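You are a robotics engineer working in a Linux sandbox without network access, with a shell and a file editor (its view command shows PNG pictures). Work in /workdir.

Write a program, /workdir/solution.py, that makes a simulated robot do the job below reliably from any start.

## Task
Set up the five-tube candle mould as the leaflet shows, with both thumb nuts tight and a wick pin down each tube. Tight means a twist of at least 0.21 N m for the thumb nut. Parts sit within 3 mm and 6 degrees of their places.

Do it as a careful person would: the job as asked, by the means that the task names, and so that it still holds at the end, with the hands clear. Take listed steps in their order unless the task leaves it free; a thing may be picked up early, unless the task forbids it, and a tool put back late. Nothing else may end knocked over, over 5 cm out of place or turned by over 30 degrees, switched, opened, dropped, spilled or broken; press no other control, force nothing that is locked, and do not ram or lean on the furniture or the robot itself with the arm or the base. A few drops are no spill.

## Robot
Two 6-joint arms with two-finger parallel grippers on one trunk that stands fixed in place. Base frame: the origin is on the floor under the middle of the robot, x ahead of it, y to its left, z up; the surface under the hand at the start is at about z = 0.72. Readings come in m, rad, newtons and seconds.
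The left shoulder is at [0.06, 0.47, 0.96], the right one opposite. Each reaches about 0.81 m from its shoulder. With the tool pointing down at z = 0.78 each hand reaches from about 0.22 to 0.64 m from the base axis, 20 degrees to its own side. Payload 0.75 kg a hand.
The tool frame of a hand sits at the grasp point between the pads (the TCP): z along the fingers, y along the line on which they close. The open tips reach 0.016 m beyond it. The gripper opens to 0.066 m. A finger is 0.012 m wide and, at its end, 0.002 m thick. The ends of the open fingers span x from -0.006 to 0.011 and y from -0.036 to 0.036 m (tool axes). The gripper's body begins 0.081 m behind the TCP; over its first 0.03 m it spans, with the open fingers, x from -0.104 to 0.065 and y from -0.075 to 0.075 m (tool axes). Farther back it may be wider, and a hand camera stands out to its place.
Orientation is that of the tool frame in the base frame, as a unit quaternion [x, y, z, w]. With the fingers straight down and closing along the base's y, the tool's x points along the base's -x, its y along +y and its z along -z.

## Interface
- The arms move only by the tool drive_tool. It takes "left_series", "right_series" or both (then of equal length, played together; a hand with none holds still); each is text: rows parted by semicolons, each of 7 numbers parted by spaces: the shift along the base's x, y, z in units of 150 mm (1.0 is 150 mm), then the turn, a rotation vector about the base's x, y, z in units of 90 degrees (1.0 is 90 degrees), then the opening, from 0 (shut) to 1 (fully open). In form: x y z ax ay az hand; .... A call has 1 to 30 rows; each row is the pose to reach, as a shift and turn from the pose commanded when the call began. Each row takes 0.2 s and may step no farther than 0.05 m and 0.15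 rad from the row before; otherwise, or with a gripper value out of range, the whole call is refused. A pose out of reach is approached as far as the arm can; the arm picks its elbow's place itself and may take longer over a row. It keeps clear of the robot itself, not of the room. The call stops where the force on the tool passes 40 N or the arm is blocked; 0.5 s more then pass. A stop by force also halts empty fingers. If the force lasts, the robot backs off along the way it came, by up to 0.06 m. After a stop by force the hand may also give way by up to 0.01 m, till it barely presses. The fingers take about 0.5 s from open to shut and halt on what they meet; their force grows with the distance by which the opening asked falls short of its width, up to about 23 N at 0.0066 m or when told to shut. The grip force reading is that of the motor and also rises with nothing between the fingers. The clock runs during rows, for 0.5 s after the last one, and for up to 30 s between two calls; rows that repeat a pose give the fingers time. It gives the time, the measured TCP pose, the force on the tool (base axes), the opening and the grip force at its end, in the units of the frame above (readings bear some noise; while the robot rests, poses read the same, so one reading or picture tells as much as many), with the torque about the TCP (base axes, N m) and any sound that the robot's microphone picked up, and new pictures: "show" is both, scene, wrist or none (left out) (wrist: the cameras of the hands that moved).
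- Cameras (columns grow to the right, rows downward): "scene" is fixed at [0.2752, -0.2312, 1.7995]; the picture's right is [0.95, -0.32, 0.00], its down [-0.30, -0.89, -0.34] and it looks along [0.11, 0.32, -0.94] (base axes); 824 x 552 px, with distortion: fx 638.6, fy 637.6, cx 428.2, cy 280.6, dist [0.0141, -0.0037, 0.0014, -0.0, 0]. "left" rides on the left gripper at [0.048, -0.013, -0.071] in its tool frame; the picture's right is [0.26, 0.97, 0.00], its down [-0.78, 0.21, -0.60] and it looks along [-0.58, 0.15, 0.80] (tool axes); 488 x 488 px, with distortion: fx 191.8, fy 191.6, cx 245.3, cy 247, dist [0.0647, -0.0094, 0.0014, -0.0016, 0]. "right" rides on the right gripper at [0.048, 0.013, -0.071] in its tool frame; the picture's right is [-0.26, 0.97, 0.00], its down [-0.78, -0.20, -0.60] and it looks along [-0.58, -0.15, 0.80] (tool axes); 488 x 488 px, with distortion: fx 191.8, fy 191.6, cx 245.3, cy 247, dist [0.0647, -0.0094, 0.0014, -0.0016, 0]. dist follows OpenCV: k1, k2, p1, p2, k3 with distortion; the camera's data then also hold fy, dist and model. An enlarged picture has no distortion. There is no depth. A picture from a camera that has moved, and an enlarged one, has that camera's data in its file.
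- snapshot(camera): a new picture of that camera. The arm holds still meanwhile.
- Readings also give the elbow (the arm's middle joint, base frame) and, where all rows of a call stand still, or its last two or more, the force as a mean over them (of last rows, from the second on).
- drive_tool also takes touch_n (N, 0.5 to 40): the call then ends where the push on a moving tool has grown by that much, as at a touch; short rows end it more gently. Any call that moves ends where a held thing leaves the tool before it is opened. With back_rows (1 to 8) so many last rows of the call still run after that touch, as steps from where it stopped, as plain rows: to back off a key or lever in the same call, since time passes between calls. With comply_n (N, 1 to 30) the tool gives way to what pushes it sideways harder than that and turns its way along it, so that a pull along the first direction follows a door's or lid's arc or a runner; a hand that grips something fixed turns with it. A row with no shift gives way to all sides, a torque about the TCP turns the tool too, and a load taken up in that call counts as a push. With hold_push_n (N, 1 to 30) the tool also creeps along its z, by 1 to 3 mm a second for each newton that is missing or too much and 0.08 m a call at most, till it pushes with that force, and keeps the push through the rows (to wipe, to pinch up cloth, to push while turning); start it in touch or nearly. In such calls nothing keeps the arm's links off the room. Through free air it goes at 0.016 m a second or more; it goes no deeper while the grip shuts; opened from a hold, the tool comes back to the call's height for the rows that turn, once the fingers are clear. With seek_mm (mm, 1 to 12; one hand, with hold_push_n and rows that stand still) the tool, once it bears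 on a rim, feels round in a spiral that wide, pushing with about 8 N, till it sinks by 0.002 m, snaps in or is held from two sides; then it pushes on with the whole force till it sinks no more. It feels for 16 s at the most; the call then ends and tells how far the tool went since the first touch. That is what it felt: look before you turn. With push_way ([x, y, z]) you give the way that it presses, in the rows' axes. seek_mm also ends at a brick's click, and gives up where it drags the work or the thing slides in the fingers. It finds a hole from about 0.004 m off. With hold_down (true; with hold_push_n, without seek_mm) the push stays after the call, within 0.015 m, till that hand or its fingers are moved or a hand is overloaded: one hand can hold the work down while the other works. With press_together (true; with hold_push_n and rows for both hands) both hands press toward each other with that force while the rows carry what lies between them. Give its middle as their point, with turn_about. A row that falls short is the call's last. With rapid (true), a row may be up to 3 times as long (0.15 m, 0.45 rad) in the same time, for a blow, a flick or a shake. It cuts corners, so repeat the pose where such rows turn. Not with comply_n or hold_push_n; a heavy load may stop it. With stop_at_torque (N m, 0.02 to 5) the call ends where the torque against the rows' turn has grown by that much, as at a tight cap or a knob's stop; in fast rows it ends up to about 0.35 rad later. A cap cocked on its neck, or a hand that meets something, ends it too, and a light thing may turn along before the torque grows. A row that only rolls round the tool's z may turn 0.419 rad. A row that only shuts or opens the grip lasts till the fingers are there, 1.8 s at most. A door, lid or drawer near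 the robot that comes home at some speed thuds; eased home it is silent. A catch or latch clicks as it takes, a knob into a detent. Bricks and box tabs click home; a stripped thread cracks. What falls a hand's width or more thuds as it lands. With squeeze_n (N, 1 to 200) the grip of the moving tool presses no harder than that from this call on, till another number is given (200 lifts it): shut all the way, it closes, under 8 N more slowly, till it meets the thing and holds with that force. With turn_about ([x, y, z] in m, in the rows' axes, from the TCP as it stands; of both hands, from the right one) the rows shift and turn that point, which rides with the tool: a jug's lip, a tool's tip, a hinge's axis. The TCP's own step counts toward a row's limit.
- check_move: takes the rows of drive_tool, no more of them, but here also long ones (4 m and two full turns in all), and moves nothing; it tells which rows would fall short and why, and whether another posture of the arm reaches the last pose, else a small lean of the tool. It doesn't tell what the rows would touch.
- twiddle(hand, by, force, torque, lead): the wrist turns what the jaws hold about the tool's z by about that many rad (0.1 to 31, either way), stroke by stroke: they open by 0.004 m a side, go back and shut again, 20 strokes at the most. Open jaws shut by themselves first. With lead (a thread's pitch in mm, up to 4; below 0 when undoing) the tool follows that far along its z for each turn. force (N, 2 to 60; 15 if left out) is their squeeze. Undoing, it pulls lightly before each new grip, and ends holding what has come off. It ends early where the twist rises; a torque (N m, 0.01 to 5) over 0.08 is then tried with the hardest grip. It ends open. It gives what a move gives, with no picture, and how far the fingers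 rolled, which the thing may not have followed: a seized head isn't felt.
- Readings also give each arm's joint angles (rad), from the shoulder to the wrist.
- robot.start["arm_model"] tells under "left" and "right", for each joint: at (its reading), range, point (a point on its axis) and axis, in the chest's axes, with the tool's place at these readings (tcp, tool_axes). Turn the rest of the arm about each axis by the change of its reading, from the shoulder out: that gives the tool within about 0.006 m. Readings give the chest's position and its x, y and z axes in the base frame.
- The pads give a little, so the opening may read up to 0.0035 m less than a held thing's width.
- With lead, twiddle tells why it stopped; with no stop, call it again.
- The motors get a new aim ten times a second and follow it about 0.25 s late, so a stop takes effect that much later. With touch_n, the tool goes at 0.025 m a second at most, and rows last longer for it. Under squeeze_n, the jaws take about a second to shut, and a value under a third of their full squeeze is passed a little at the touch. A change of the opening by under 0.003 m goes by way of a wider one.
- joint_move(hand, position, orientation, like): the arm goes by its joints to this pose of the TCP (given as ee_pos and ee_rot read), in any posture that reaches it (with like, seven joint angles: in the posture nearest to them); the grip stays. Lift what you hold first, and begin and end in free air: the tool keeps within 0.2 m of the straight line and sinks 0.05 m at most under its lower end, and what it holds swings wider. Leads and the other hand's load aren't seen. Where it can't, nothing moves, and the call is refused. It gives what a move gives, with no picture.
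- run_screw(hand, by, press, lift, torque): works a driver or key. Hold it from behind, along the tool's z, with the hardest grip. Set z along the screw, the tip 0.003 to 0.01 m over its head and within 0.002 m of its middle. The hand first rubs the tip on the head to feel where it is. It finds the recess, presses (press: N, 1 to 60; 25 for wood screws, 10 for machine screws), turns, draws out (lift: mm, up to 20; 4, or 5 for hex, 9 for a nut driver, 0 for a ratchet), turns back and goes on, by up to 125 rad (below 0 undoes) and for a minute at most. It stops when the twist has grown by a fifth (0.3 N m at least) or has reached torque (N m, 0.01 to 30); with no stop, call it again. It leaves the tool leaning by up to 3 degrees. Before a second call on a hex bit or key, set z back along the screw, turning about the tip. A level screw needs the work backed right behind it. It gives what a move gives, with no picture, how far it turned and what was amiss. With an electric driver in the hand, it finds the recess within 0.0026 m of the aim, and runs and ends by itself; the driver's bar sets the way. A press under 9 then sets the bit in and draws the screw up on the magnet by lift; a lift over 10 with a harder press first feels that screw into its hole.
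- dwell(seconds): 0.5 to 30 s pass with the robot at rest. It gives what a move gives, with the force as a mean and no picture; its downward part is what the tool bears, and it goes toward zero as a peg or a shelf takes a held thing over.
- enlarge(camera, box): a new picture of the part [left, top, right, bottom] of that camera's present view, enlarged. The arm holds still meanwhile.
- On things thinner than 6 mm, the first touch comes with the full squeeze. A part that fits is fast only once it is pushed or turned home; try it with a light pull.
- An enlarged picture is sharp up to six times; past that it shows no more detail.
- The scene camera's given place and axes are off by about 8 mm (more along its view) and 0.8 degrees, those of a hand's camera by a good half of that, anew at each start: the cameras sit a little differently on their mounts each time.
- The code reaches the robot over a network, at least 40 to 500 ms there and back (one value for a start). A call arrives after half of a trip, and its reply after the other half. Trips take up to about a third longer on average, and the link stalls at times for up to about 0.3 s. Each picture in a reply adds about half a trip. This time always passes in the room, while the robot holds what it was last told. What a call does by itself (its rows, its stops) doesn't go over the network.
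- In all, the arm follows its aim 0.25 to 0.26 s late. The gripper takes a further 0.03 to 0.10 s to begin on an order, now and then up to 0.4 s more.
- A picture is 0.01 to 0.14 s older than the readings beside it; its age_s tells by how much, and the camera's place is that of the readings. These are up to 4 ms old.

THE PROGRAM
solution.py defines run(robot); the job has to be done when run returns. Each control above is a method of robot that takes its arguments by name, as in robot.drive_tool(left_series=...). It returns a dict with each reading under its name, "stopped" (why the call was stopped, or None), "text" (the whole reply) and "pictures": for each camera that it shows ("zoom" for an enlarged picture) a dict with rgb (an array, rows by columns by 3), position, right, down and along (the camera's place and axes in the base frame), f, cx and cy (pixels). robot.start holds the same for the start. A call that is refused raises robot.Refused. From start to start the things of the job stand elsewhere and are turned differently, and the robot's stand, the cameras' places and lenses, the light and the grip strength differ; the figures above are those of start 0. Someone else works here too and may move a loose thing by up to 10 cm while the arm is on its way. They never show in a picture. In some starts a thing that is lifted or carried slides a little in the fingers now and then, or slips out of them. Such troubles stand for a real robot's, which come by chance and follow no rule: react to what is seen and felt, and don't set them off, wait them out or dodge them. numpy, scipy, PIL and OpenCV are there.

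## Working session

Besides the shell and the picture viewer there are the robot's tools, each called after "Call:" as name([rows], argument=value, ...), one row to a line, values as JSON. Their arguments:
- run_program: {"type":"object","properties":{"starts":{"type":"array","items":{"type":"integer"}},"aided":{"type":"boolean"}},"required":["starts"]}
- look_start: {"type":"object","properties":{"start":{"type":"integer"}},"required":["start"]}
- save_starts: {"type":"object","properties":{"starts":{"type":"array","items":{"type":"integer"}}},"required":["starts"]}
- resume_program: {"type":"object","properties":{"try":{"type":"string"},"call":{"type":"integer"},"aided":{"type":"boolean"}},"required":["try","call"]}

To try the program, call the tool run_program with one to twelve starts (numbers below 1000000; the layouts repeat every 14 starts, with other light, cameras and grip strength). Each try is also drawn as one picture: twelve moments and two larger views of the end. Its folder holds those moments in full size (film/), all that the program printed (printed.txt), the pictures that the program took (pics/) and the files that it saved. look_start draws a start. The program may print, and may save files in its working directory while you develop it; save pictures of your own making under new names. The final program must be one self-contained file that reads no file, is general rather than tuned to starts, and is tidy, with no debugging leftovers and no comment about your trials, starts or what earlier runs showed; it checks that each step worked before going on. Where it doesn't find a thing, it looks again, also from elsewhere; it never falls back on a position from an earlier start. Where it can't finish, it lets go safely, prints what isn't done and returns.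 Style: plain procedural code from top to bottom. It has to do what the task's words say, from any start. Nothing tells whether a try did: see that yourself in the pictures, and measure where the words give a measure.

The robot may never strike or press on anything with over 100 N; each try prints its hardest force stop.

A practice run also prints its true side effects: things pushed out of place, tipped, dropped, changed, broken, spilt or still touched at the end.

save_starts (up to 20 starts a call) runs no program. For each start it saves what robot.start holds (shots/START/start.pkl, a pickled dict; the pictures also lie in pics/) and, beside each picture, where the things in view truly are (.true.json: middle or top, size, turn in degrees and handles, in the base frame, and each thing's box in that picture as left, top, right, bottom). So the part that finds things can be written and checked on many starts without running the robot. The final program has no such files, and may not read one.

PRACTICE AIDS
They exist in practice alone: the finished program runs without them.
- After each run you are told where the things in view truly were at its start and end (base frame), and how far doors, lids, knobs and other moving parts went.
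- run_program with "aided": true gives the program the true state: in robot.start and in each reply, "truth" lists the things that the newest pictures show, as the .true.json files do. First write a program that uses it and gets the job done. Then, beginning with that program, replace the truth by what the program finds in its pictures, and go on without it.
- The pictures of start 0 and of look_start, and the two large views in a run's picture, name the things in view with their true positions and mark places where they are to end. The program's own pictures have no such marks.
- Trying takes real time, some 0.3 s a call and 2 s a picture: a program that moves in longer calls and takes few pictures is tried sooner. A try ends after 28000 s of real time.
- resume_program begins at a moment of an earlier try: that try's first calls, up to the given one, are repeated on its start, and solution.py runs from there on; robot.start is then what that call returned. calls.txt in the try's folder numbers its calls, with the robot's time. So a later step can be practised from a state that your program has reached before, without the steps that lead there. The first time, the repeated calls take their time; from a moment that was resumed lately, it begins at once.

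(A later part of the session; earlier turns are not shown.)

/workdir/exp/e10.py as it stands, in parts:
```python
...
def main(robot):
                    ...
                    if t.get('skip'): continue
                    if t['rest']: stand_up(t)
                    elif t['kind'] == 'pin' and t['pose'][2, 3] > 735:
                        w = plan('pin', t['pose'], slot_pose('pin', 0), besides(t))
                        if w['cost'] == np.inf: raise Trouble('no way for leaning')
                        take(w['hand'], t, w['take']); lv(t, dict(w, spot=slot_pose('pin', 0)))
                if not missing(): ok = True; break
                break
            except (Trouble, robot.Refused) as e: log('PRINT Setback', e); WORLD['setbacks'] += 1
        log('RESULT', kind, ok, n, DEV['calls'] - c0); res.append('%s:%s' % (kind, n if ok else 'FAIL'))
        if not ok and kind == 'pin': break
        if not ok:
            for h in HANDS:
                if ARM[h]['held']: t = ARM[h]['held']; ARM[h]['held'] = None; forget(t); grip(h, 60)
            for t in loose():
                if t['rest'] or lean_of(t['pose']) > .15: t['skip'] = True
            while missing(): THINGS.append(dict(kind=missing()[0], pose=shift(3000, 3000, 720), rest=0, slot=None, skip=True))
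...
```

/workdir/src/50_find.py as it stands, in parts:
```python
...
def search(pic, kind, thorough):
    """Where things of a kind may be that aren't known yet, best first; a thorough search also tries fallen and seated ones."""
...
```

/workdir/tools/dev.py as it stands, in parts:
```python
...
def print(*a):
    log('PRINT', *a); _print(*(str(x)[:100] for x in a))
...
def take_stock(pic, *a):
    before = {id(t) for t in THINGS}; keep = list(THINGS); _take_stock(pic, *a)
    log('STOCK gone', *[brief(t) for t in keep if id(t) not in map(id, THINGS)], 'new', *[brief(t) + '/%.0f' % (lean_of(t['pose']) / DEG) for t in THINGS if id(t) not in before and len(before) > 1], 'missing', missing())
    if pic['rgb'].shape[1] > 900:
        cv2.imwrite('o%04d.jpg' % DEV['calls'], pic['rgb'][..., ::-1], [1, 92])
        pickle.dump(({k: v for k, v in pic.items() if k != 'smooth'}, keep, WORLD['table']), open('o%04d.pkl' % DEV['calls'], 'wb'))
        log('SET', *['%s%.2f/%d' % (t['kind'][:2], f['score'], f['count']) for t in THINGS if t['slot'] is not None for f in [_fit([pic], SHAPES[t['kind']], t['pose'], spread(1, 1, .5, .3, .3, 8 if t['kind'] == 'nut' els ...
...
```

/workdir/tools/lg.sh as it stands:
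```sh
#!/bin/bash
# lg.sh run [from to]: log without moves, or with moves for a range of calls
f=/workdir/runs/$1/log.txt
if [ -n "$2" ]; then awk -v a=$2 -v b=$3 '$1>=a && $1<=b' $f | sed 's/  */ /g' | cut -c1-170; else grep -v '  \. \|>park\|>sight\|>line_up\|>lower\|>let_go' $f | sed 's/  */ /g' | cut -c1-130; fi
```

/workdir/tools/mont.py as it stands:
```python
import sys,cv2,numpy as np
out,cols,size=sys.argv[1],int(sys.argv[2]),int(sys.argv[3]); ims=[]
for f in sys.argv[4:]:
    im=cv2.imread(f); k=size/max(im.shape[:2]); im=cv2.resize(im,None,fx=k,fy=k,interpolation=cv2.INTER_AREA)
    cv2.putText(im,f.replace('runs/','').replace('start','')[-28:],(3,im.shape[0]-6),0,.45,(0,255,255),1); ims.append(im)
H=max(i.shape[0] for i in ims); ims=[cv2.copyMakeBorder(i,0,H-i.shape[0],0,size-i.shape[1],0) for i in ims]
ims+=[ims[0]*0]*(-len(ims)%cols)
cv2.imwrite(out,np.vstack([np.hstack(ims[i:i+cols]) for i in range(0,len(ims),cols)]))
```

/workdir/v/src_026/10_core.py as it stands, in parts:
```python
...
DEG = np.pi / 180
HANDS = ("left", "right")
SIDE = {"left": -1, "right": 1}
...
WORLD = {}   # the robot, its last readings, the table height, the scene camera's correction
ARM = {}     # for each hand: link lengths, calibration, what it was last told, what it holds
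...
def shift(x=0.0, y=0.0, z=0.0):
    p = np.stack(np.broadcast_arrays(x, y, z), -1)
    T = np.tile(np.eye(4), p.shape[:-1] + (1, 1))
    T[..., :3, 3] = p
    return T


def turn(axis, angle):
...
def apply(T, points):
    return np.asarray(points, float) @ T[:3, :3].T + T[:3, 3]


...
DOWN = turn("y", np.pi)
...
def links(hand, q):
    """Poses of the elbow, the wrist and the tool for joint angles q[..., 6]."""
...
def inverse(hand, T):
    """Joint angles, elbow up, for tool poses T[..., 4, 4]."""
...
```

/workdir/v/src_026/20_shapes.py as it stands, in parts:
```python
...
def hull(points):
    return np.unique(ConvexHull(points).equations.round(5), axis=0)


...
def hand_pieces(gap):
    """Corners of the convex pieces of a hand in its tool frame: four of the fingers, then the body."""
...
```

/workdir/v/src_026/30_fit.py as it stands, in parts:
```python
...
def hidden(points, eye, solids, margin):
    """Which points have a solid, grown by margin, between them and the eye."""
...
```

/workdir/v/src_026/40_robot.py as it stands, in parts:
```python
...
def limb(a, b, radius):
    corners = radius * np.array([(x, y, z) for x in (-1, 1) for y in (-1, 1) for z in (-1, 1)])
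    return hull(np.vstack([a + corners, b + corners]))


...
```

Call:
run_program(starts=[88,89,90,91,92,93,94,95,96,97], aided=true)

```text
start 88: the program ran to its end; ended at 1109 s after 366 calls; force stops 0; side effects: none; picture: runs/027_start88/film.png
truly, at the start (base frame, m): mould base middle [0.343, 0.101, 0.794], turned 120.0 degrees; tip seal middle [0.679, 0.368, 0.735], turned 83.0 degrees; mould tube middle [0.375, 0.284, 0.76], turned -39.0 degrees; tip seal middle [0.43, 0.451, 0.735], turned 73.0 degrees; mould tube middle [0.482, 0.241, 0.76], turned -53.0 degrees; wick pin middle [0.481, -0.243, 0.785], turned -75.0 degrees; tip seal middle [0.362, 0.356, 0.735], turned -170.0 degrees; mould tube middle [0.534, 0.426, 0.76], turned -101.0 degrees; wick pin middle [0.495, -0.291, 0.785], turned -75.0 degrees; tip seal middle [0.285, 0.384, 0.735], turned 118.0 degrees; mould tube middle [0.447, 0.321, 0.76], turned 92.0 degrees; wick pin middle [0.523, -0.206, 0.785], turned -75.0 degrees; tip seal middle [0.415, 0.392, 0.735], turned 56.0 degrees; mould tube middle [0.473, 0.389, 0.76], turned -159.0 degrees; pouring trough middle [0.508, 0.031, 0.731], turned -95.0 degrees; pin guide middle [0.608, 0.062, 0.731], turned 78.0 degrees
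truly, at the end (base frame, m): mould base middle [0.343, 0.101, 0.794], turned 120.0 degrees; tip seal middle [0.679, 0.368, 0.735], turned 83.0 degrees; mould tube middle [0.375, 0.284, 0.76], turned -39.0 degrees; wick pin middle [0.438, -0.248, 0.724], turned -3.0 degrees; tip seal middle [0.43, 0.451, 0.735], turned 73.0 degrees; mould tube middle [0.482, 0.241, 0.76], turned -53.0 degrees; wick pin middle [0.481, -0.243, 0.785], turned -75.0 degrees; tip seal middle [0.362, 0.356, 0.735], turned -170.0 degrees; mould tube middle [0.534, 0.426, 0.76], turned -101.0 degrees; wick pin middle [0.495, -0.291, 0.785], turned -75.0 degrees; tip seal middle [0.285, 0.384, 0.735], turned 118.0 degrees; mould tube middle [0.447, 0.321, 0.76], turned 92.0 degrees; wick pin middle [0.523, -0.206, 0.785], turned -75.0 degrees; tip seal middle [0.415, 0.392, 0.735], turned 56.0 degrees; mould tube middle [0.473, 0.389, 0.76], turned -159.0 degrees; wick pin middle [0.536, -0.254, 0.785], turned -75.0 degrees
bar:FAIL pin:FAIL
real 1435 cpu 372 sim 1107

start 89: the program ran to its end; ended at 857 s after 422 calls; force stops 0; side effects: tm pin2 on the floor; tm pin4 on the floor; picture: runs/027_start89/film.png
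truly, at the start (base frame, m): mould base middle [0.335, -0.095, 0.794], turned -69.0 degrees; tip seal middle [0.43, 0.35, 0.735], turned -95.0 degrees; mould tube middle [0.494, 0.143, 0.76], turned 75.0 degrees; wick pin middle [0.512, -0.127, 0.785], turned -90.0 degrees; tip seal middle [0.409, 0.114, 0.735], turned -33.0 degrees; mould tube middle [0.453, 0.207, 0.76], turned 156.0 degrees; wick pin middle [0.512, -0.177, 0.785], turned -90.0 degrees; tip seal middle [0.614, 0.48, 0.735], turned 118.0 degrees; mould tube middle [0.474, 0.027, 0.76], turned -13.0 degrees; wick pin middle [0.512, -0.227, 0.785], turned -90.0 degrees; tip seal middle [0.477, 0.082, 0.735], turned 144.0 degrees; mould tube middle [0.398, 0.521, 0.76], turned 117.0 degrees; wick pin middle [0.562, -0.152, 0.785], turned -90.0 degrees; tip seal middle [0.461, 0.468, 0.735], turned -132.0 degrees; mould tube middle [0.523, 0.293, 0.76], turned 158.0 degrees; wick pin middle [0.562, -0.202, 0.785], turned -90.0 degrees
truly, at the end (base frame, m): mould base middle [0.335, -0.095, 0.794], turned -69.0 degrees; tip seal middle [0.43, 0.35, 0.735], turned -95.0 degrees; mould tube middle [0.494, 0.143, 0.76], turned 75.0 degrees; wick pin middle [0.512, -0.127, 0.785], turned -91.0 degrees; tip seal middle [0.409, 0.114, 0.735], turned -33.0 degrees; mould tube middle [0.453, 0.207, 0.76], turned 156.0 degrees; wick pin middle [0.511, -0.177, 0.785], turned -91.0 degrees; tip seal middle [0.614, 0.48, 0.735], turned 118.0 degrees; mould tube middle [0.474, 0.027, 0.76], turned -13.0 degrees; tip seal middle [0.477, 0.082, 0.735], turned 144.0 degrees; mould tube middle [0.398, 0.521, 0.76], turned 117.0 degrees; wick pin middle [0.613, -0.141, 0.724], turned -30.0 degrees; tip seal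 middle [0.461, 0.468, 0.735], turned -132.0 degrees; mould tube middle [0.523, 0.293, 0.76], turned 158.0 degrees; pouring trough middle [0.582, 0.087, 0.731], turned -92.0 degrees; pin guide middle [0.318, -0.308, 0.731], turned -47.0 degrees
bar:0 pin:1 pin:0 pin:FAIL
real 1236 cpu 215 sim 855

start 90: the program ran to its end; ended at 559 s after 282 calls; force stops 1, the hardest at 40 N; side effects: tm pin1 on the floor; tm pin4 on the floor; picture: runs/027_start90/film.png
truly, at the start (base frame, m): mould base middle [0.454, 0.072, 0.794], turned -93.0 degrees; tip seal middle [0.328, 0.092, 0.735], turned -3.0 degrees; mould tube middle [0.432, 0.475, 0.76], turned 9.0 degrees; wick pin middle [0.577, -0.145, 0.785], turned -110.0 degrees; tip seal middle [0.462, 0.322, 0.735], turned 121.0 degrees; mould tube middle [0.46, 0.387, 0.76], turned -73.0 degrees; wick pin middle [0.56, -0.192, 0.785], turned -110.0 degrees; tip seal middle [0.297, 0.186, 0.735], turned 107.0 degrees; mould tube middle [0.369, -0.029, 0.76], turned -162.0 degrees; wick pin middle [0.543, -0.239, 0.785], turned -110.0 degrees; tip seal middle [0.343, 0.34, 0.735], turned 21.0 degrees; mould tube middle [0.655, 0.282, 0.76], turned 90.0 degrees; wick pin middle [0.616, -0.186, 0.785], turned -110.0 degrees; tip seal middle [0.396, 0.268, 0.735], turned 55.0 degrees; mould tube middle [0.322, 0.237, 0.76], turned -127.0 degrees; wick pin middle [0.599, -0.233, 0.785], turned -110.0 degrees
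truly, at the end (base frame, m): mould base middle [0.454, 0.072, 0.794], turned -93.0 degrees; tip seal middle [0.328, 0.092, 0.735], turned -3.0 degrees; mould tube middle [0.432, 0.475, 0.76], turned 9.0 degrees; wick pin middle [0.578, -0.146, 0.785], turned -118.0 degrees; tip seal middle [0.462, 0.322, 0.735], turned 121.0 degrees; mould tube middle [0.46, 0.387, 0.76], turned -73.0 degrees; wick pin middle [0.198, 0.672, 0.005], turned -85.0 degrees; tip seal middle [0.297, 0.186, 0.735], turned 107.0 degrees; mould tube middle [0.369, -0.029, 0.76], turned -162.0 degrees; wick pin middle [0.543, -0.24, 0.785], turned -112.0 degrees; tip seal middle [0.343, 0.34, 0.735], turned 21.0 degrees; mould tube middle [0.655, 0.282, 0.76], turned 90.0 degrees; wick pin middle [0.615, -0.186, 0.785], turned -110.0 degrees; tip seal middle [0.396, 0.268, 0.735], turned 55.0 degrees; mould tube middle [0.322, 0.237, 0.76], turned -127.0 degrees; pouring trough middle [0.541, 0.064, 0.731], turned -89.0 degrees
bar:0 pin:0 pin:0 pin:0 pin:0
real 883 cpu 148 sim 558

start 91: the program ran to its end; ended at 600 s after 307 calls; force stops 0; side effects: none; picture: runs/027_start91/film.png
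truly, at the start (base frame, m): mould base middle [0.333, -0.079, 0.794], turned -60.0 degrees; tip seal middle [0.307, 0.254, 0.735], turned 48.0 degrees; mould tube middle [0.606, 0.334, 0.76], turned -163.0 degrees; wick pin middle [0.499, -0.219, 0.785], turned -97.0 degrees; tip seal middle [0.265, 0.336, 0.735], turned -6.0 degrees; mould tube middle [0.423, 0.113, 0.76], turned -15.0 degrees; wick pin middle [0.493, -0.268, 0.785], turned -97.0 degrees; tip seal middle [0.341, 0.109, 0.735], turned 95.0 degrees; mould tube middle [0.554, 0.386, 0.76], turned 88.0 degrees; wick pin middle [0.486, -0.318, 0.785], turned -97.0 degrees; tip seal middle [0.467, 0.294, 0.735], turned -28.0 degrees; mould tube middle [0.455, 0.188, 0.76], turned -174.0 degrees; wick pin middle [0.545, -0.25, 0.785], turned -97.0 degrees; tip seal middle [0.238, 0.142, 0.735], turned 179.0 degrees; mould tube middle [0.391, 0.23, 0.76], turned -125.0 degrees; wick pin middle [0.539, -0.299, 0.785], turned -97.0 degrees
truly, at the end (base frame, m): mould base middle [0.333, -0.079, 0.794], turned -60.0 degrees; tip seal middle [0.307, 0.254, 0.735], turned 48.0 degrees; mould tube middle [0.606, 0.334, 0.76], turned -163.0 degrees; wick pin middle [0.499, -0.219, 0.785], turned -97.0 degrees; tip seal middle [0.265, 0.336, 0.735], turned -6.0 degrees; mould tube middle [0.423, 0.113, 0.76], turned -15.0 degrees; wick pin middle [0.493, -0.268, 0.785], turned -97.0 degrees; tip seal middle [0.341, 0.109, 0.735], turned 95.0 degrees; mould tube middle [0.554, 0.386, 0.76], turned 88.0 degrees; wick pin middle [0.486, -0.318, 0.785], turned -97.0 degrees; tip seal middle [0.467, 0.294, 0.735], turned -28.0 degrees; mould tube middle [0.455, 0.188, 0.76], turned -174.0 degrees; wick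 pin middle [0.545, -0.25, 0.785], turned -97.0 degrees; tip seal middle [0.238, 0.142, 0.735], turned 179.0 degrees; mould tube middle [0.391, 0.23, 0.76], turned -125.0 degrees; wick pin middle [0.415, -0.285, 0.724], turned 113.0 degrees
bar:2 pin:FAIL
real 982 cpu 179 sim 598

start 92: the program ran to its end; ended at 337 s after 165 calls; force stops 0; side effects: none; picture: runs/027_start92/film.png
truly, at the start (base frame, m): mould base middle [0.451, 0.001, 0.794], turned -87.0 degrees; tip seal middle [0.584, 0.373, 0.735], turned -39.0 degrees; mould tube middle [0.282, 0.3, 0.76], turned -22.0 degrees; wick pin middle [0.586, -0.22, 0.785], turned -99.0 degrees; tip seal middle [0.406, 0.3, 0.735], turned 180.0 degrees; mould tube middle [0.737, 0.284, 0.76], turned 24.0 degrees; wick pin middle [0.578, -0.27, 0.785], turned -99.0 degrees; tip seal middle [0.32, 0.238, 0.735], turned 17.0 degrees; mould tube middle [0.364, -0.039, 0.76], turned 37.0 degrees; wick pin middle [0.571, -0.319, 0.785], turned -99.0 degrees; tip seal middle [0.254, 0.042, 0.735], turned -154.0 degrees; mould tube middle [0.45, 0.205, 0.76], turned 146.0 degrees; wick pin middle [0.632, -0.253, 0.785], turned -99.0 degrees; tip seal middle [0.442, 0.401, 0.735], turned -91.0 degrees; mould tube middle [0.505, 0.196, 0.76], turned 168.0 degrees; wick pin middle [0.624, -0.302, 0.785], turned -99.0 degrees
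truly, at the end (base frame, m): mould base middle [0.451, 0.001, 0.794], turned -87.0 degrees; tip seal middle [0.584, 0.373, 0.735], turned -39.0 degrees; mould tube middle [0.282, 0.3, 0.76], turned -22.0 degrees; wick pin middle [0.586, -0.22, 0.785], turned -99.0 degrees; tip seal middle [0.406, 0.3, 0.735], turned 180.0 degrees; mould tube middle [0.737, 0.284, 0.76], turned 24.0 degrees; wick pin middle [0.579, -0.27, 0.785], turned -99.0 degrees; tip seal middle [0.32, 0.238, 0.735], turned 17.0 degrees; mould tube middle [0.364, -0.039, 0.76], turned 37.0 degrees; wick pin middle [0.57, -0.319, 0.785], turned -101.0 degrees; tip seal middle [0.254, 0.042, 0.735], turned -154.0 degrees; mould tube middle [0.45, 0.205, 0.76], turned 146.0 degrees; wick pin middle [0.609, -0.266, 0.774], turned 127.0 degrees; tip seal middle [0.442, 0.401, 0.735], turned -91.0 degrees; mould tube middle [0.505, 0.196, 0.76], turned 168.0 degrees; wick pin middle [0.624, -0.302, 0.785], turned -99.0 degrees
bar:0 pin:FAIL
real 672 cpu 142 sim 336

start 93: the program ran to its end; ended at 1019 s after 503 calls; force stops 0; side effects: tm pin0 on the floor; tm pin3 on the floor; tm pin4 on the floor; picture: runs/027_start93/film.png
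truly, at the start (base frame, m): mould base middle [0.356, -0.069, 0.794], turned -89.0 degrees; tip seal middle [0.665, 0.209, 0.735], turned 40.0 degrees; mould tube middle [0.407, 0.305, 0.76], turned -23.0 degrees; wick pin middle [0.415, -0.309, 0.785], turned -96.0 degrees; tip seal middle [0.466, 0.282, 0.735], turned 176.0 degrees; mould tube middle [0.464, 0.079, 0.76], turned 88.0 degrees; wick pin middle [0.409, -0.359, 0.785], turned -96.0 degrees; tip seal middle [0.338, 0.143, 0.735], turned 177.0 degrees; mould tube middle [0.455, -0.038, 0.76], turned 133.0 degrees; wick pin middle [0.404, -0.409, 0.785], turned -96.0 degrees; tip seal middle [0.399, 0.163, 0.735], turned 95.0 degrees; mould tube middle [0.566, 0.302, 0.76], turned -135.0 degrees; wick pin middle [0.462, -0.34, 0.785], turned -96.0 degrees; tip seal middle [0.47, 0.164, 0.735], turned -133.0 degrees; mould tube middle [0.529, 0.251, 0.76], turned 62.0 degrees; wick pin middle [0.456, -0.389, 0.785], turned -96.0 degrees
truly, at the end (base frame, m): mould base middle [0.356, -0.069, 0.794], turned -89.0 degrees; tip seal middle [0.665, 0.209, 0.735], turned 40.0 degrees; mould tube middle [0.407, 0.305, 0.76], turned -23.0 degrees; wick pin middle [0.526, 1.12, 0.004], turned 79.0 degrees; tip seal middle [0.466, 0.282, 0.735], turned 176.0 degrees; mould tube middle [0.464, 0.079, 0.76], turned 88.0 degrees; wick pin middle [0.408, -0.358, 0.785], turned -133.0 degrees; tip seal middle [0.338, 0.143, 0.735], turned 177.0 degrees; mould tube middle [0.455, -0.038, 0.76], turned 133.0 degrees; wick pin middle [0.404, -0.41, 0.785], turned -95.0 degrees; tip seal middle [0.399, 0.163, 0.735], turned 95.0 degrees; mould tube middle [0.566, 0.302, 0.76], turned -135.0 degrees; wick pin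 middle [0.608, 1.075, 0.004], turned -28.0 degrees; tip seal middle [0.47, 0.164, 0.735], turned -133.0 degrees; mould tube middle [0.529, 0.251, 0.76], turned 62.0 degrees; wick pin middle [0.187, 0.638, 0.006], turned -45.0 degrees
bar:FAIL pin:2 pin:0 pin:0 pin:0
real 1352 cpu 228 sim 1019

start 94: the program ran to its end; ended at 1219 s after 612 calls; force stops 0; side effects: tm pin1 on the floor; tm pin2 on the floor; tm pin3 on the floor; tm pin4 on the floor; picture: runs/027_start94/film.png
truly, at the start (base frame, m): mould base middle [0.387, 0.059, 0.794], turned -104.0 degrees; tip seal middle [0.248, 0.239, 0.735], turned -176.0 degrees; mould tube middle [0.475, 0.472, 0.76], turned -102.0 degrees; wick pin middle [0.516, -0.123, 0.785], turned -96.0 degrees; tip seal middle [0.395, 0.283, 0.735], turned -102.0 degrees; mould tube middle [0.603, 0.484, 0.76], turned 137.0 degrees; wick pin middle [0.512, -0.172, 0.785], turned -96.0 degrees; tip seal middle [0.455, 0.247, 0.735], turned 67.0 degrees; mould tube middle [0.74, 0.332, 0.76], turned -45.0 degrees; wick pin middle [0.507, -0.222, 0.785], turned -96.0 degrees; tip seal middle [0.401, 0.409, 0.735], turned -166.0 degrees; mould tube middle [0.542, 0.348, 0.764], turned 67.0 degrees; wick pin middle [0.564, -0.152, 0.785], turned -96.0 degrees; tip seal middle [0.739, 0.265, 0.735], turned -89.0 degrees; mould tube middle [0.332, 0.351, 0.76], turned 41.0 degrees; wick pin middle [0.559, -0.202, 0.785], turned -96.0 degrees
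truly, at the end (base frame, m): mould base middle [0.387, 0.059, 0.794], turned -104.0 degrees; tip seal middle [0.248, 0.239, 0.735], turned -176.0 degrees; mould tube middle [0.475, 0.472, 0.76], turned -102.0 degrees; wick pin middle [0.517, -0.123, 0.785], turned -96.0 degrees; tip seal middle [0.395, 0.283, 0.735], turned -102.0 degrees; mould tube middle [0.603, 0.484, 0.76], turned 137.0 degrees; wick pin middle [0.443, 0.983, 0.062], turned -7.0 degrees; tip seal middle [0.455, 0.247, 0.735], turned 67.0 degrees; mould tube middle [0.74, 0.332, 0.76], turned -45.0 degrees; tip seal middle [0.401, 0.409, 0.735], turned -166.0 degrees; mould tube middle [0.542, 0.348, 0.764], turned 67.0 degrees; wick pin middle [0.196, 0.652, 0.004], turned -128.0 degrees; tip seal middle [0.739, 0.265, 0.735], turned -89.0 degrees; mould tube middle [0.332, 0.351, 0.76], turned 41.0 degrees; pouring trough middle [0.508, 0.05, 0.731], turned -88.0 degrees; pin guide middle [0.23, 0.019, 0.731], turned -89.0 degrees
bar:FAIL pin:0 pin:2 pin:0 pin:0
real 1670 cpu 266 sim 1219

start 95: the program ran to its end; ended at 869 s after 395 calls; force stops 0; side effects: tm pin0 on the floor; tm pin2 on the floor; tm pin3 on the floor; picture: runs/027_start95/film.png
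truly, at the start (base frame, m): mould base middle [0.438, -0.04, 0.794], turned -90.0 degrees; tip seal middle [0.543, 0.091, 0.735], turned -77.0 degrees; mould tube middle [0.463, 0.189, 0.76], turned 35.0 degrees; wick pin middle [0.439, -0.287, 0.785], turned -82.0 degrees; tip seal middle [0.62, 0.352, 0.735], turned 9.0 degrees; mould tube middle [0.311, 0.206, 0.76], turned 31.0 degrees; wick pin middle [0.446, -0.337, 0.785], turned -82.0 degrees; tip seal middle [0.373, 0.179, 0.735], turned 158.0 degrees; mould tube middle [0.36, 0.287, 0.76], turned -132.0 degrees; wick pin middle [0.454, -0.386, 0.785], turned -82.0 degrees; tip seal middle [0.629, 0.05, 0.735], turned 102.0 degrees; mould tube middle [0.448, 0.273, 0.76], turned -92.0 degrees; wick pin middle [0.492, -0.305, 0.785], turned -82.0 degrees; tip seal middle [0.68, 0.243, 0.735], turned 16.0 degrees; mould tube middle [0.549, 0.02, 0.76], turned -161.0 degrees; wick pin middle [0.499, -0.354, 0.785], turned -82.0 degrees
truly, at the end (base frame, m): mould base middle [0.438, -0.04, 0.794], turned -90.0 degrees; tip seal middle [0.543, 0.091, 0.735], turned -77.0 degrees; mould tube middle [0.463, 0.189, 0.76], turned 35.0 degrees; wick pin middle [0.818, 1.086, 0.004], turned 58.0 degrees; tip seal middle [0.62, 0.352, 0.735], turned 9.0 degrees; mould tube middle [0.311, 0.206, 0.76], turned 31.0 degrees; wick pin middle [0.446, -0.337, 0.785], turned -82.0 degrees; tip seal middle [0.373, 0.179, 0.735], turned 158.0 degrees; mould tube middle [0.36, 0.287, 0.76], turned -132.0 degrees; wick pin middle [0.54, 1.082, 0.004], turned -67.0 degrees; tip seal middle [0.629, 0.05, 0.735], turned 102.0 degrees; mould tube middle [0.448, 0.273, 0.76], turned -92.0 degrees; wick pin middle [0.62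, 1.115, 0.004], turned 141.0 degrees; tip seal middle [0.68, 0.243, 0.735], turned 16.0 degrees; mould tube middle [0.549, 0.02, 0.76], turned -161.0 degrees; wick pin middle [0.5, -0.353, 0.785], turned -96.0 degrees
bar:FAIL pin:0 pin:0 pin:0 pin:0
real 1289 cpu 263 sim 865

start 96: the program ran to its end; ended at 595 s after 290 calls; force stops 0; side effects: tm pin0 on the floor; picture: runs/027_start96/film.png
truly, at the start (base frame, m): mould base middle [0.46, 0.059, 0.794], turned -91.0 degrees; tip seal middle [0.439, 0.496, 0.735], turned 4.0 degrees; mould tube middle [0.27, 0.109, 0.76], turned -166.0 degrees; wick pin middle [0.517, -0.19, 0.785], turned -66.0 degrees; tip seal middle [0.338, 0.138, 0.735], turned -5.0 degrees; mould tube middle [0.441, 0.344, 0.76], turned -107.0 degrees; wick pin middle [0.538, -0.235, 0.785], turned -66.0 degrees; tip seal middle [0.344, 0.213, 0.735], turned -52.0 degrees; mould tube middle [0.296, -0.011, 0.76], turned -3.0 degrees; wick pin middle [0.558, -0.281, 0.785], turned -66.0 degrees; tip seal middle [0.544, 0.5, 0.735], turned 165.0 degrees; mould tube middle [0.357, 0.374, 0.76], turned 97.0 degrees; wick pin middle [0.573, -0.192, 0.785], turned -66.0 degrees; tip seal middle [0.439, 0.416, 0.735], turned -99.0 degrees; mould tube middle [0.289, 0.057, 0.76], turned -62.0 degrees; wick pin middle [0.593, -0.237, 0.785], turned -66.0 degrees
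truly, at the end (base frame, m): mould base middle [0.46, 0.059, 0.794], turned -91.0 degrees; tip seal middle [0.439, 0.496, 0.735], turned 4.0 degrees; mould tube middle [0.27, 0.109, 0.76], turned -166.0 degrees; tip seal middle [0.338, 0.138, 0.735], turned -5.0 degrees; mould tube middle [0.441, 0.344, 0.76], turned -107.0 degrees; wick pin middle [0.537, -0.236, 0.785], turned -66.0 degrees; tip seal middle [0.344, 0.213, 0.735], turned -52.0 degrees; mould tube middle [0.296, -0.011, 0.76], turned -3.0 degrees; wick pin middle [0.375, -0.836, 0.724], turned 28.0 degrees; tip seal middle [0.544, 0.5, 0.735], turned 165.0 degrees; mould tube middle [0.357, 0.374, 0.76], turned 97.0 degrees; wick pin middle [0.632, -0.188, 0.724], turned -140.0 degrees; tip seal middle [0.439, 0.416, 0.735], turned -99.0 degrees; mould tube middle [0.289, 0.057, 0.76], turned -62.0 degrees; wick pin middle [0.594, -0.238, 0.785], turned -53.0 degrees; pouring trough middle [0.543, 0.06, 0.731], turned -90.0 degrees
bar:0 pin:0 pin:0 pin:0 pin:FAIL
real 951 cpu 182 sim 593

start 97: the program ran to its end; ended at 532 s after 268 calls; force stops 0; side effects: none; picture: runs/027_start97/film.png
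truly, at the start (base frame, m): mould base middle [0.44, 0.106, 0.794], turned -97.0 degrees; tip seal middle [0.661, 0.43, 0.735], turned -25.0 degrees; mould tube middle [0.268, 0.359, 0.76], turned -126.0 degrees; wick pin middle [0.531, -0.133, 0.785], turned -72.0 degrees; tip seal middle [0.352, 0.26, 0.735], turned 103.0 degrees; mould tube middle [0.297, 0.265, 0.76], turned 147.0 degrees; wick pin middle [0.547, -0.181, 0.785], turned -72.0 degrees; tip seal middle [0.291, 0.072, 0.735], turned 123.0 degrees; mould tube middle [0.482, 0.413, 0.76], turned 100.0 degrees; wick pin middle [0.562, -0.229, 0.785], turned -72.0 degrees; tip seal middle [0.239, 0.31, 0.735], turned 78.0 degrees; mould tube middle [0.434, 0.353, 0.76], turned 175.0 degrees; wick pin middle [0.587, -0.142, 0.785], turned -72.0 degrees; tip seal middle [0.455, 0.523, 0.735], turned 161.0 degrees; mould tube middle [0.74, 0.46, 0.76], turned -75.0 degrees; wick pin middle [0.602, -0.19, 0.785], turned -72.0 degrees
truly, at the end (base frame, m): mould base middle [0.44, 0.106, 0.794], turned -97.0 degrees; tip seal middle [0.661, 0.43, 0.735], turned -25.0 degrees; mould tube middle [0.268, 0.359, 0.76], turned -126.0 degrees; wick pin middle [0.531, -0.133, 0.785], turned -72.0 degrees; tip seal middle [0.352, 0.26, 0.735], turned 103.0 degrees; mould tube middle [0.297, 0.265, 0.76], turned 147.0 degrees; wick pin middle [0.547, -0.181, 0.785], turned -72.0 degrees; tip seal middle [0.291, 0.072, 0.735], turned 123.0 degrees; mould tube middle [0.482, 0.413, 0.76], turned 100.0 degrees; wick pin middle [0.562, -0.229, 0.785], turned -72.0 degrees; tip seal middle [0.239, 0.31, 0.735], turned 78.0 degrees; mould tube middle [0.434, 0.353, 0.76], turned 175.0 degrees; wick pin middle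 [0.587, -0.142, 0.785], turned -72.0 degrees; tip seal middle [0.455, 0.523, 0.735], turned 161.0 degrees; mould tube middle [0.74, 0.46, 0.76], turned -75.0 degrees; wick pin middle [0.659, -0.167, 0.724], turned -129.0 degrees
bar:1 pin:FAIL
real 908 cpu 168 sim 530
```

```bash
cd /workdir; for s in 88 89 90 91 92 93 94 95 96 97; do echo == $s; tools/lg.sh 027_start$s | grep 'DROP\|RESULT\|PRINT\|STOCK.*new [a-z]*@' | sed 's/STOCK gone//; s/missing.*//; s/PRINT Setback//; s/\. / /g' | awk '{$2=""; a[NR]=$0} /RESULT/{ if ($0 !~ /True 0/) for(i=l+1;i<=NR;i++) print a[i]; l=NR}' | cut -c1-90; done; grep -h "stopped\|force" runs/027_start90/log.txt | head -3
```

```text
== 88
58  new seal@[414 394 719.]/0 seal@[362 358 720.]/0
63  new tube@[ 418 -657 732.]/90
73  new nut@[709 17 717.]/51
80  new tube@[447 323 718.]/0
82  new seal@[284 387 719.]/0
100  DROP bar
112  new tube@[ 418 -657 732.]/90
166  the right hand does not get to its place
179  new tube@[ 418 -657 732.]/90
184  new seal@[414 395 719.]/0
224  the tube is not where it was
235  new seal@[414 394 719.]/0
238  new tube@[ 418 -657 732.]/90
281  the tube is not where it was
281  RESULT bar False 2 181
299  DROP pin@[ 471 -191 781.] 16
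310  new seal@[414 394 719.]/0
317  new pin@[ 439 -184 719.]/86
321  the hands can't stand the fallen pin up
331  new seal@[414 394 719.]/0
338  new pin@[ 439 -184 720.]/86
342  the hands can't stand the fallen pin up
352  new seal@[414 395 719.]/0
361  new pin@[ 439 -184 720.]/87
365  the hands can't stand the fallen pin up
365  RESULT pin False 2 66
== 89
160  DROP pin@[ 517 -224 781.] 21
174  new pin@[ 557 -245 720.]/87
200  the pin can't be made out in the other hand
274  RESULT pin True 1 114
365  DROP pin@[ 566 -151 783.] 4
379  new pin@[ 585 -191 720.]/87
383  the hands can't stand the fallen pin up
398  new pin@[ 585 -191 720.]/87
402  the hands can't stand the fallen pin up
417  new pin@[ 585 -191 720.]/87
421  the hands can't stand the fallen pin up
421  RESULT pin False 2 56
== 90
== 91
81  DROP bar
96  new bar@[ 281 -239 738.]/90
128  the bar can't be made out in the fingers
141  the bar can't be made out in the fingers
178  new bar@[358 366 743.]/178
221  RESULT bar True 2 140
238  DROP pin@[ 543 -312 782.] 61
256  new pin@[ 471 -268 721.]/87
260  the hands can't stand the fallen pin up
279  new pin@[ 471 -268 721.]/87
283  the hands can't stand the fallen pin up
302  new pin@[ 472 -268 721.]/87
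306  the hands can't stand the fallen pin up
306  RESULT pin False 2 68
== 92
88  DROP pin@[ 635 -251 781.] 25
105  new pin@[698 -50 721.]/88
110  the hands can't stand the fallen pin up
133  new pin@[ 670 -230 722.]/87
147  the right hand does not get to its place
164  the hands can't stand the fallen pin up
164  RESULT pin False 2 76
== 93
80  DROP bar
95  new bar@[266 -14 734.]/95
121  the bar can't be made out in the other hand
173  the bar can't be made out in the fingers
224  the bar can't be made out in the fingers
224  RESULT bar False 2 144
243  DROP pin@[ 457 -345 781.] 11
257  new pin@[ 515 -301 721.]/87
261  the hands can't stand the fallen pin up
274  new pin@[ 516 -300 720.]/87
278  the hands can't stand the fallen pin up
291  new pin@[ 516 -300 721.]/87
331  RESULT pin True 2 88
== 94
75  DROP bar
87  new bar@[222 19 729.]/89
112  the bar can't be made out in the fingers
187  the bar can't be made out in the fingers
253  the bar can't be made out in the fingers
253  RESULT bar False 2 178
351  DROP pin@[ 570 -153 783.] 88
369  new pin@[659 -62 725.]/87
386  the fingers have missed the pin
414  the fingers have missed the pin
428  new pin@[ 556 -106 721.]/87
466  RESULT pin True 2 115
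== 95
75  DROP bar
97  new bar@[ 290 -214 730.]/93
104  the bar is not where it was
160  RESULT bar False 1 85
== 96
240  DROP pin@[ 577 -194 780.] 76
253  new pin@[ 594 -144 719.]/87
257  the hands can't stand the fallen pin up
269  new pin@[ 592 -145 720.]/87
273  the hands can't stand the fallen pin up
285  new pin@[ 592 -145 720.]/87
289  the hands can't stand the fallen pin up
289  RESULT pin False 2 49
== 97
80  DROP bar
94  new bar@[228 16 729.]/89
112  the bar can't be made out in the fingers
196  RESULT bar True 1 116
215  DROP pin@[ 597 -193 782.] 68
229  new pin@[ 602 -137 720.]/87
233  the hands can't stand the fallen pin up
246  new pin@[ 602 -137 720.]/87
250  the hands can't stand the fallen pin up
263  new pin@[ 603 -137 720.]/87
267  the hands can't stand the fallen pin up
267  RESULT pin False 2 52
 152  294.8       . dr r [ 487.2 -209.7  736.9] e [-0.7  1.4  0.3] [-0.1 -0.1  0. ] F [ 3.  2. -1.] Mz -0.06 g 6.9 f 0 stopped in row 1 (right hand): the force on the tool passed its limit at 40 N (the readings are from after the stop); the commanded pose is now the measured one
```

```bash
cd /workdir; tools/lg.sh 027_start88 | grep -v ' fit ' | awk '$1>=40 && $1<=82' | cut -c1-140; ls runs/027_start88/o*.jpg | head -3; python3 -c "
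import cv2,glob
im=cv2.imread(sorted(glob.glob('runs/027_start88/o*.jpg'))[1]); cv2.imwrite('v/a.jpg',cv2.resize(im,None,fx=.62,fy=.62,interpolation=cv2.INTER_AREA))"; cat src/60_calibrate.py | sed -n 55,97p
```

```text
 49 132.8 >survey
 56 132.8 >find_mould {}
 56 132.8 STOCK gone new missing ['seal', 'tube', 'nut']
 56 132.8 SET ba0.71/95
 56 132.8 >look_closer [401.23 404.79 735.71] 59.52
 58 164.7 STOCK gone new seal@[414. 394. 719.]/0 seal@[362. 358. 720.]/0 missing ['seal', 'tube', 'nut']
 58 164.7 >look_closer [407.78 396.74 734.53] 59.52
 60 168.2 STOCK gone new missing ['seal', 'tube', 'nut']
 60 168.2 >look_closer [ 459.74 -601.39 733.88] 84.80
 63 180.8 STOCK gone new tube@[ 418. -657. 732.]/90 missing ['seal', 'tube', 'nut']
 63 180.8 >look_closer [ 442.09 -601.39 734.01] 84.80
 65 184.2 STOCK gone new missing ['seal', 'tube', 'nut']
 65 184.2 >look_closer [678.82 670.21 733.98] 58.52
 69 200.6 STOCK gone new missing ['seal', 'tube', 'nut']
 69 200.6 >look_closer [727.14 -46.06 733.54] 58.52
 73 222.7 STOCK gone new nut@[709. 17. 717.]/51 missing ['seal', 'tube']
 73 222.7 >look_closer [692.81 102.02 732.99] 58.52
 76 240.9 STOCK gone new missing ['seal', 'tube']
 76 240.9 >look_closer [341.86 103.56 795.25] 185.00
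 78 246.0 STOCK gone new missing ['seal', 'tube']
 78 246.0 >look_closer [470. 380. 720.09] 170
 80 256.0 STOCK gone new tube@[447. 323. 718.]/0 missing ['seal']
 80 256.0 >look_closer [300. 380. 720.09] 170
 82 263.7 STOCK gone new seal@[284. 387. 719.]/0 missing []
 82 263.7 topple bar 60
 82 263.7 >take left bar@[606. 66. 720.] [604.9 73.8 745.1]/36
runs/027_start88/o0056.jpg
runs/027_start88/o0110.jpg
runs/027_start88/o0177.jpg
    return adopt(least_squares(misfit, np.zeros(len(scale)), method="lm", ftol=1e-4).x)


def calibrate():
    """Find the base, then learn from views of it where the hands and the three cameras truly are."""
    pic = overview()
    guesses = candidates(pic, "base", [], 4)
    fits = [fit([pic], SHAPES["base"], T, spread(5, 5, 12, 1, 1, 1.5)) for T in guesses]
    if not fits or max(f["score"] for f in fits) < 0.45:
        raise Trouble("the mould base is not in sight")
    best = np.argmax([f["score"] for f in fits])
    first = base = guesses[best]
    sightings = []
    for hand in HANDS:
        ARM[hand]["gap"], good = 50.0, 0
        for q in calibration_views(hand, base, 7):
            travel(hand, forward(hand, q))
            pic = look_at(hand, points_of("base", base), 40 if good < 2 else 20)
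            doubt = spread(10, 10, 10, 3, 3, 3, inv(base) @ pic["pose"]) * (1 if good < 2 else 0.4)
            found = fit([pic], SHAPES["base"], base, doubt, draws=60)
            if found["score"] > 0.42:
                sightings.append((hand, "base", pic, found))
                good += 1
            if sum(s[:2] == (hand, "tips") for s in sightings) < 3:
                tips = fingertips(finger_gap(hand))
                pic = dict(look_at(hand, apply(tool_pose(hand), tips["edges"][:, :3]), 5), screens=[])
                found = fit([pic], tips, pic["tool"], spread(5, 5, 5, 0.4, 0.4, 0.4), draws=40)
                if found["score"] > 0.55:
                    sightings.append((hand, "tips", pic, found))
            base = solve_calibration(sightings, first)
        park(hand)
        if good < 4:
            raise Trouble("the %s hand's camera can't make out the mould base" % hand)
    pic = look_at("scene", points_of("base", base), 40)
    found = fit([pic], SHAPES["base"], base, spread(12, 12, 12, 1, 1, 1), draws=60)
    before, after = (onto_plane(pic, project(pic, points_of("base", f["pose"])), base[2, 3]) for f in (fits[best], found))
    if np.median(norm(after - before, axis=1)) > 2:
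        raise Trouble("the mould base has been moved")
    WORLD["table"] = base[2, 3]
    WORLD["scene"] = base @ inv(found["pose"]) @ WORLD["scene"]
    THINGS.append({"kind": "base", "pose": base, "slot": 0, "seat": np.eye(4)})
```

View /workdir/v/a.jpg

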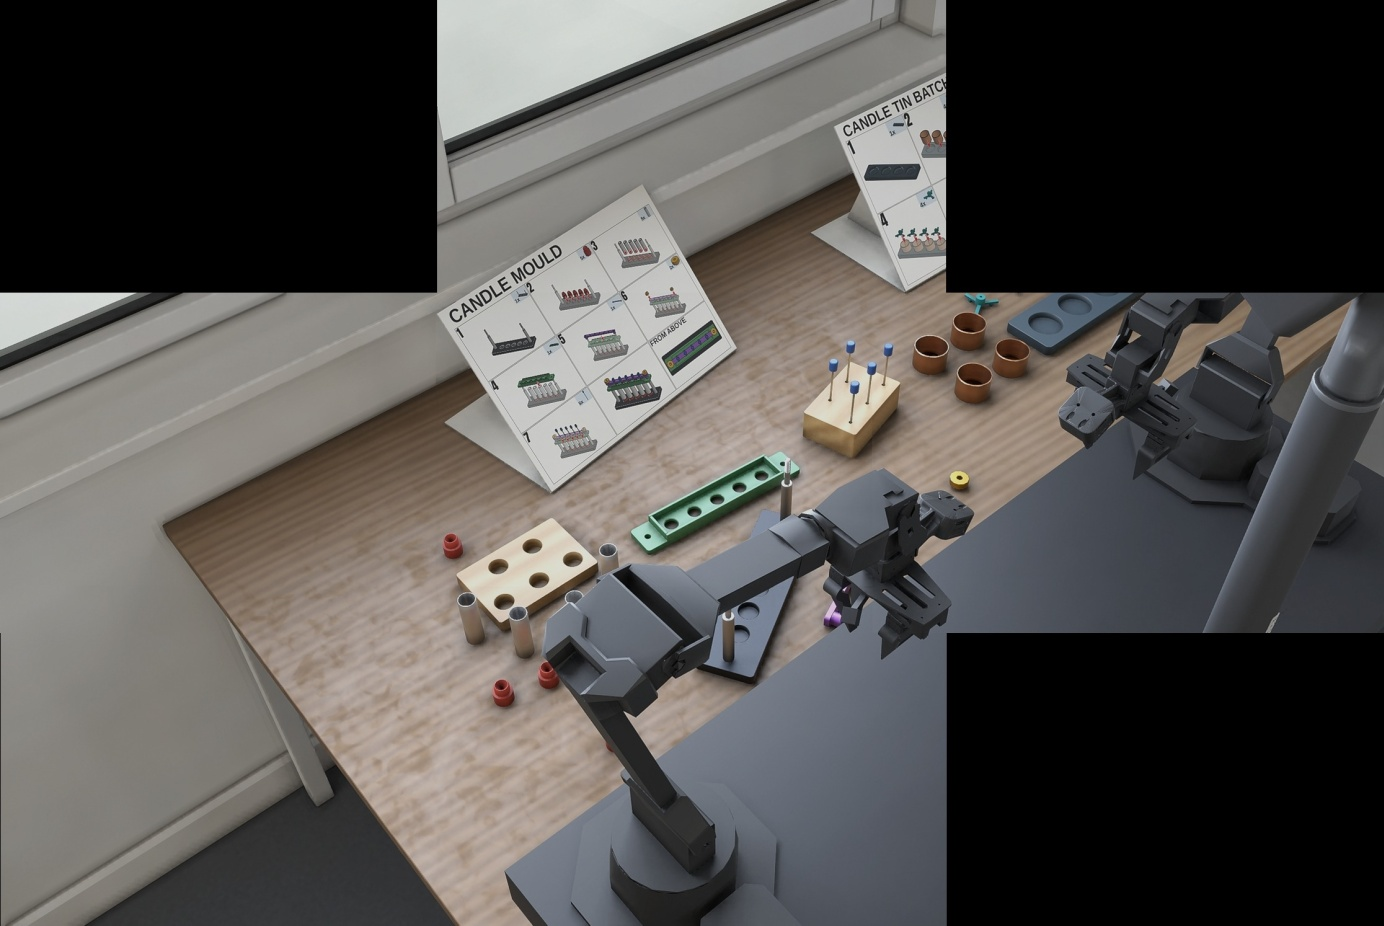

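```bash
cd /workdir; python3 - <<'E'
import glob,json,re,numpy as np
P={}
for f in glob.glob('runs/*/pics/000_scene*.json')+glob.glob('shots/*/pics/000_scene*.json')+glob.glob('runs/*/pics/00[1-9]_scene*.json'):
    if 'true' in f: continue
    s=int(re.search(r'(?:start|shots/)(\d+)',f).group(1)); P[s]=json.load(open(f))['position']
print(len(P))
print(' '.join('%d:(%.0f,%.0f,%.0f)'%(s,*(np.array(P[s])*100)) for s in sorted(P,key=lambda s:(s%14,s))))
import pickle; pickle.dump(P,open('v/cams.pkl','wb'))
E
```

```text
94
0:(28,-23,180) 14:(26,20,187) 28:(15,-2,184) 42:(11,22,220) 56:(-0,33,215) 70:(26,-21,181) 84:(4,-15,215) 1:(23,47,173) 15:(6,-25,206) 29:(2,-11,208) 43:(24,86,143) 57:(23,1,179) 71:(11,-12,173) 85:(21,-17,174) 2:(18,-22,191) 16:(19,-12,192) 30:(11,-0,172) 44:(11,8,210) 58:(24,3,176) 72:(7,-16,189) 86:(28,-13,172) 3:(14,24,180) 31:(1,12,215) 45:(15,15,181) 59:(32,-56,165) 73:(16,29,179) 87:(20,5,184) 4:(22,-18,172) 18:(32,-14,175) 32:(11,-9,171) 46:(28,-10,175) 60:(21,14,176) 74:(27,-9,175) 88:(-45,83,206) 5:(14,50,209) 19:(27,-14,178) 33:(28,3,182) 47:(25,30,180) 61:(31,14,182) 75:(25,25,180) 89:(31,14,182) 6:(26,11,177) 34:(-1,3,206) 48:(10,5,209) 62:(10,2,209) 76:(27,-18,172) 90:(23,16,177) 7:(26,-18,184) 21:(27,-21,183) 35:(26,-24,182) 49:(8,-18,179) 63:(26,-21,183) 77:(23,-9,184) 91:(10,0,218) 8:(22,14,176) 22:(18,18,175) 36:(10,-11,210) 64:(18,18,175) 78:(23,5,178) 92:(8,15,209) 9:(24,-2,186) 37:(20,16,182) 51:(12,-28,182) 65:(15,-39,180) 79:(8,-34,217) 93:(23,-4,186) 10:(24,-4,176) 24:(9,112,150) 38:(24,78,143) 52:(24,5,177) 66:(20,-16,172) 80:(22,-18,172) 94:(24,84,134) 11:(-4,18,207) 25:(9,-5,212) 39:(24,-11,179) 53:(25,-3,180) 67:(27,24,177) 81:(19,-16,178) 95:(20,-13,178) 12:(15,34,176) 26:(10,-3,213) 40:(8,-3,176) 54:(9,20,213) 68:(18,39,176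) 82:(19,20,180) 96:(25,12,181) 13:(10,16,211) 27:(5,-12,207) 41:(19,70,158) 55:(23,13,179) 69:(23,5,178) 83:(1,25,208) 97:(20,2,177)
```

```bash
cd /workdir; cat > tools/t_park.py <<'E'
exec(open('/workdir/tools/off.py').read())
st=pickle.load(open(sorted(glob.glob('runs/023_start64/state*'))[0],'rb')); ARM.update(st['ARM']); WORLD.update(st['WORLD'])
P=pickle.load(open('v/cams.pkl','rb'))
s0=pickle.load(open('shots/0/start.pkl','rb')); print(np.array(s0['arm_model']['left']['range']).round(2).tolist())
x,y=np.meshgrid(np.arange(220,740,15),np.arange(-420,540,15)); pts=np.c_[x.ravel(),y.ravel(),np.full(x.size,735)]
for hand in HANDS:
  for px,py,pz,tl in [(60,200,1000,0),(20,200,1000,0),(10,130,980,0),(10,110,940,0),(0,110,940,-30),(10,200,940,0),(280,680,1000,0)]:
    T=shift(px,-py*SIDE[hand],pz)@turn('z',SIDE[hand]*(np.pi/2 if py<470 else -.75))@turn('y',tl*DEG)@DOWN; q=inverse(hand,T)
    elbow,wrist,tool=links(hand,q); solids=[hull(apply(tool,np.array(p))) for p in hand_pieces(66)]+[limb(elbow[:3,3],wrist[:3,3],32),limb(ARM[hand]['shoulder'],elbow[:3,3],36)]
    h={s:hidden(pts,np.array(p)*1000,solids,4).mean()*100 for s,p in P.items()}
    print(hand,(px,py,pz,tl),q.round(2),' '.join('%d:%.0f'%(s,v) for s,v in sorted(h.items()) if v>1.5)[:150])
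E
python3 tools/t_park.py; python3 tools/mont.py v/a.jpg 3 600 $(ls runs/027_start94/o*.jpg | head -1) $(ls runs/018_start38/o*.jpg | head -1) $(ls runs/019_start43/o*.jpg | head -1) 2>&1 | tail -1
```

```text
[[-3.05, 3.05], [-1.82, 1.22], [0.0, 0.0], [0.03, 3.11], [-3.05, 3.05], [-1.83, 2.2], [-3.05, 3.05]]
left (60, 200, 1000, 0) [ 1.57 -0.27  2.06  0.    1.35 -0.  ] 88:30
left (20, 200, 1000, 0) [ 1.72 -0.26  2.05 -0.    1.35  0.15] 88:29
left (10, 130, 980, 0) [ 1.72 -0.02  1.86 -0.    1.3   0.15] 88:28
left (10, 110, 940, 0) [ 1.71  0.09  1.87 -0.    1.18  0.14] 88:25
left (0, 110, 940, -30) [ 1.8  -0.17  2.27 -0.22  0.54  0.39] 88:21
left (10, 200, 940, 0) [ 1.75 -0.19  2.19 -0.    1.14  0.18] 88:24
left (280, 680, 1000, 0) [-0.76 -0.16  1.95  0.    1.35 -0.01] 24:73 38:28 41:7 43:39 88:25 94:81
right (60, 200, 1000, 0) [ 1.57 -0.27  2.06  0.    1.35 -0.  ] 
right (20, 200, 1000, 0) [ 1.72 -0.26  2.05 -0.    1.35  0.15] 
right (10, 130, 980, 0) [ 1.72 -0.02  1.86 -0.    1.3   0.15] 
right (10, 110, 940, 0) [ 1.71  0.09  1.87 -0.    1.18  0.14] 
right (0, 110, 940, -30) [ 1.8  -0.17  2.27 -0.22  0.53  0.39] 
right (10, 200, 940, 0) [ 1.75 -0.19  2.19 -0.    1.14  0.18] 
right (280, 680, 1000, 0) [-0.76 -0.16  1.95  0.    1.35 -0.01] 
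```

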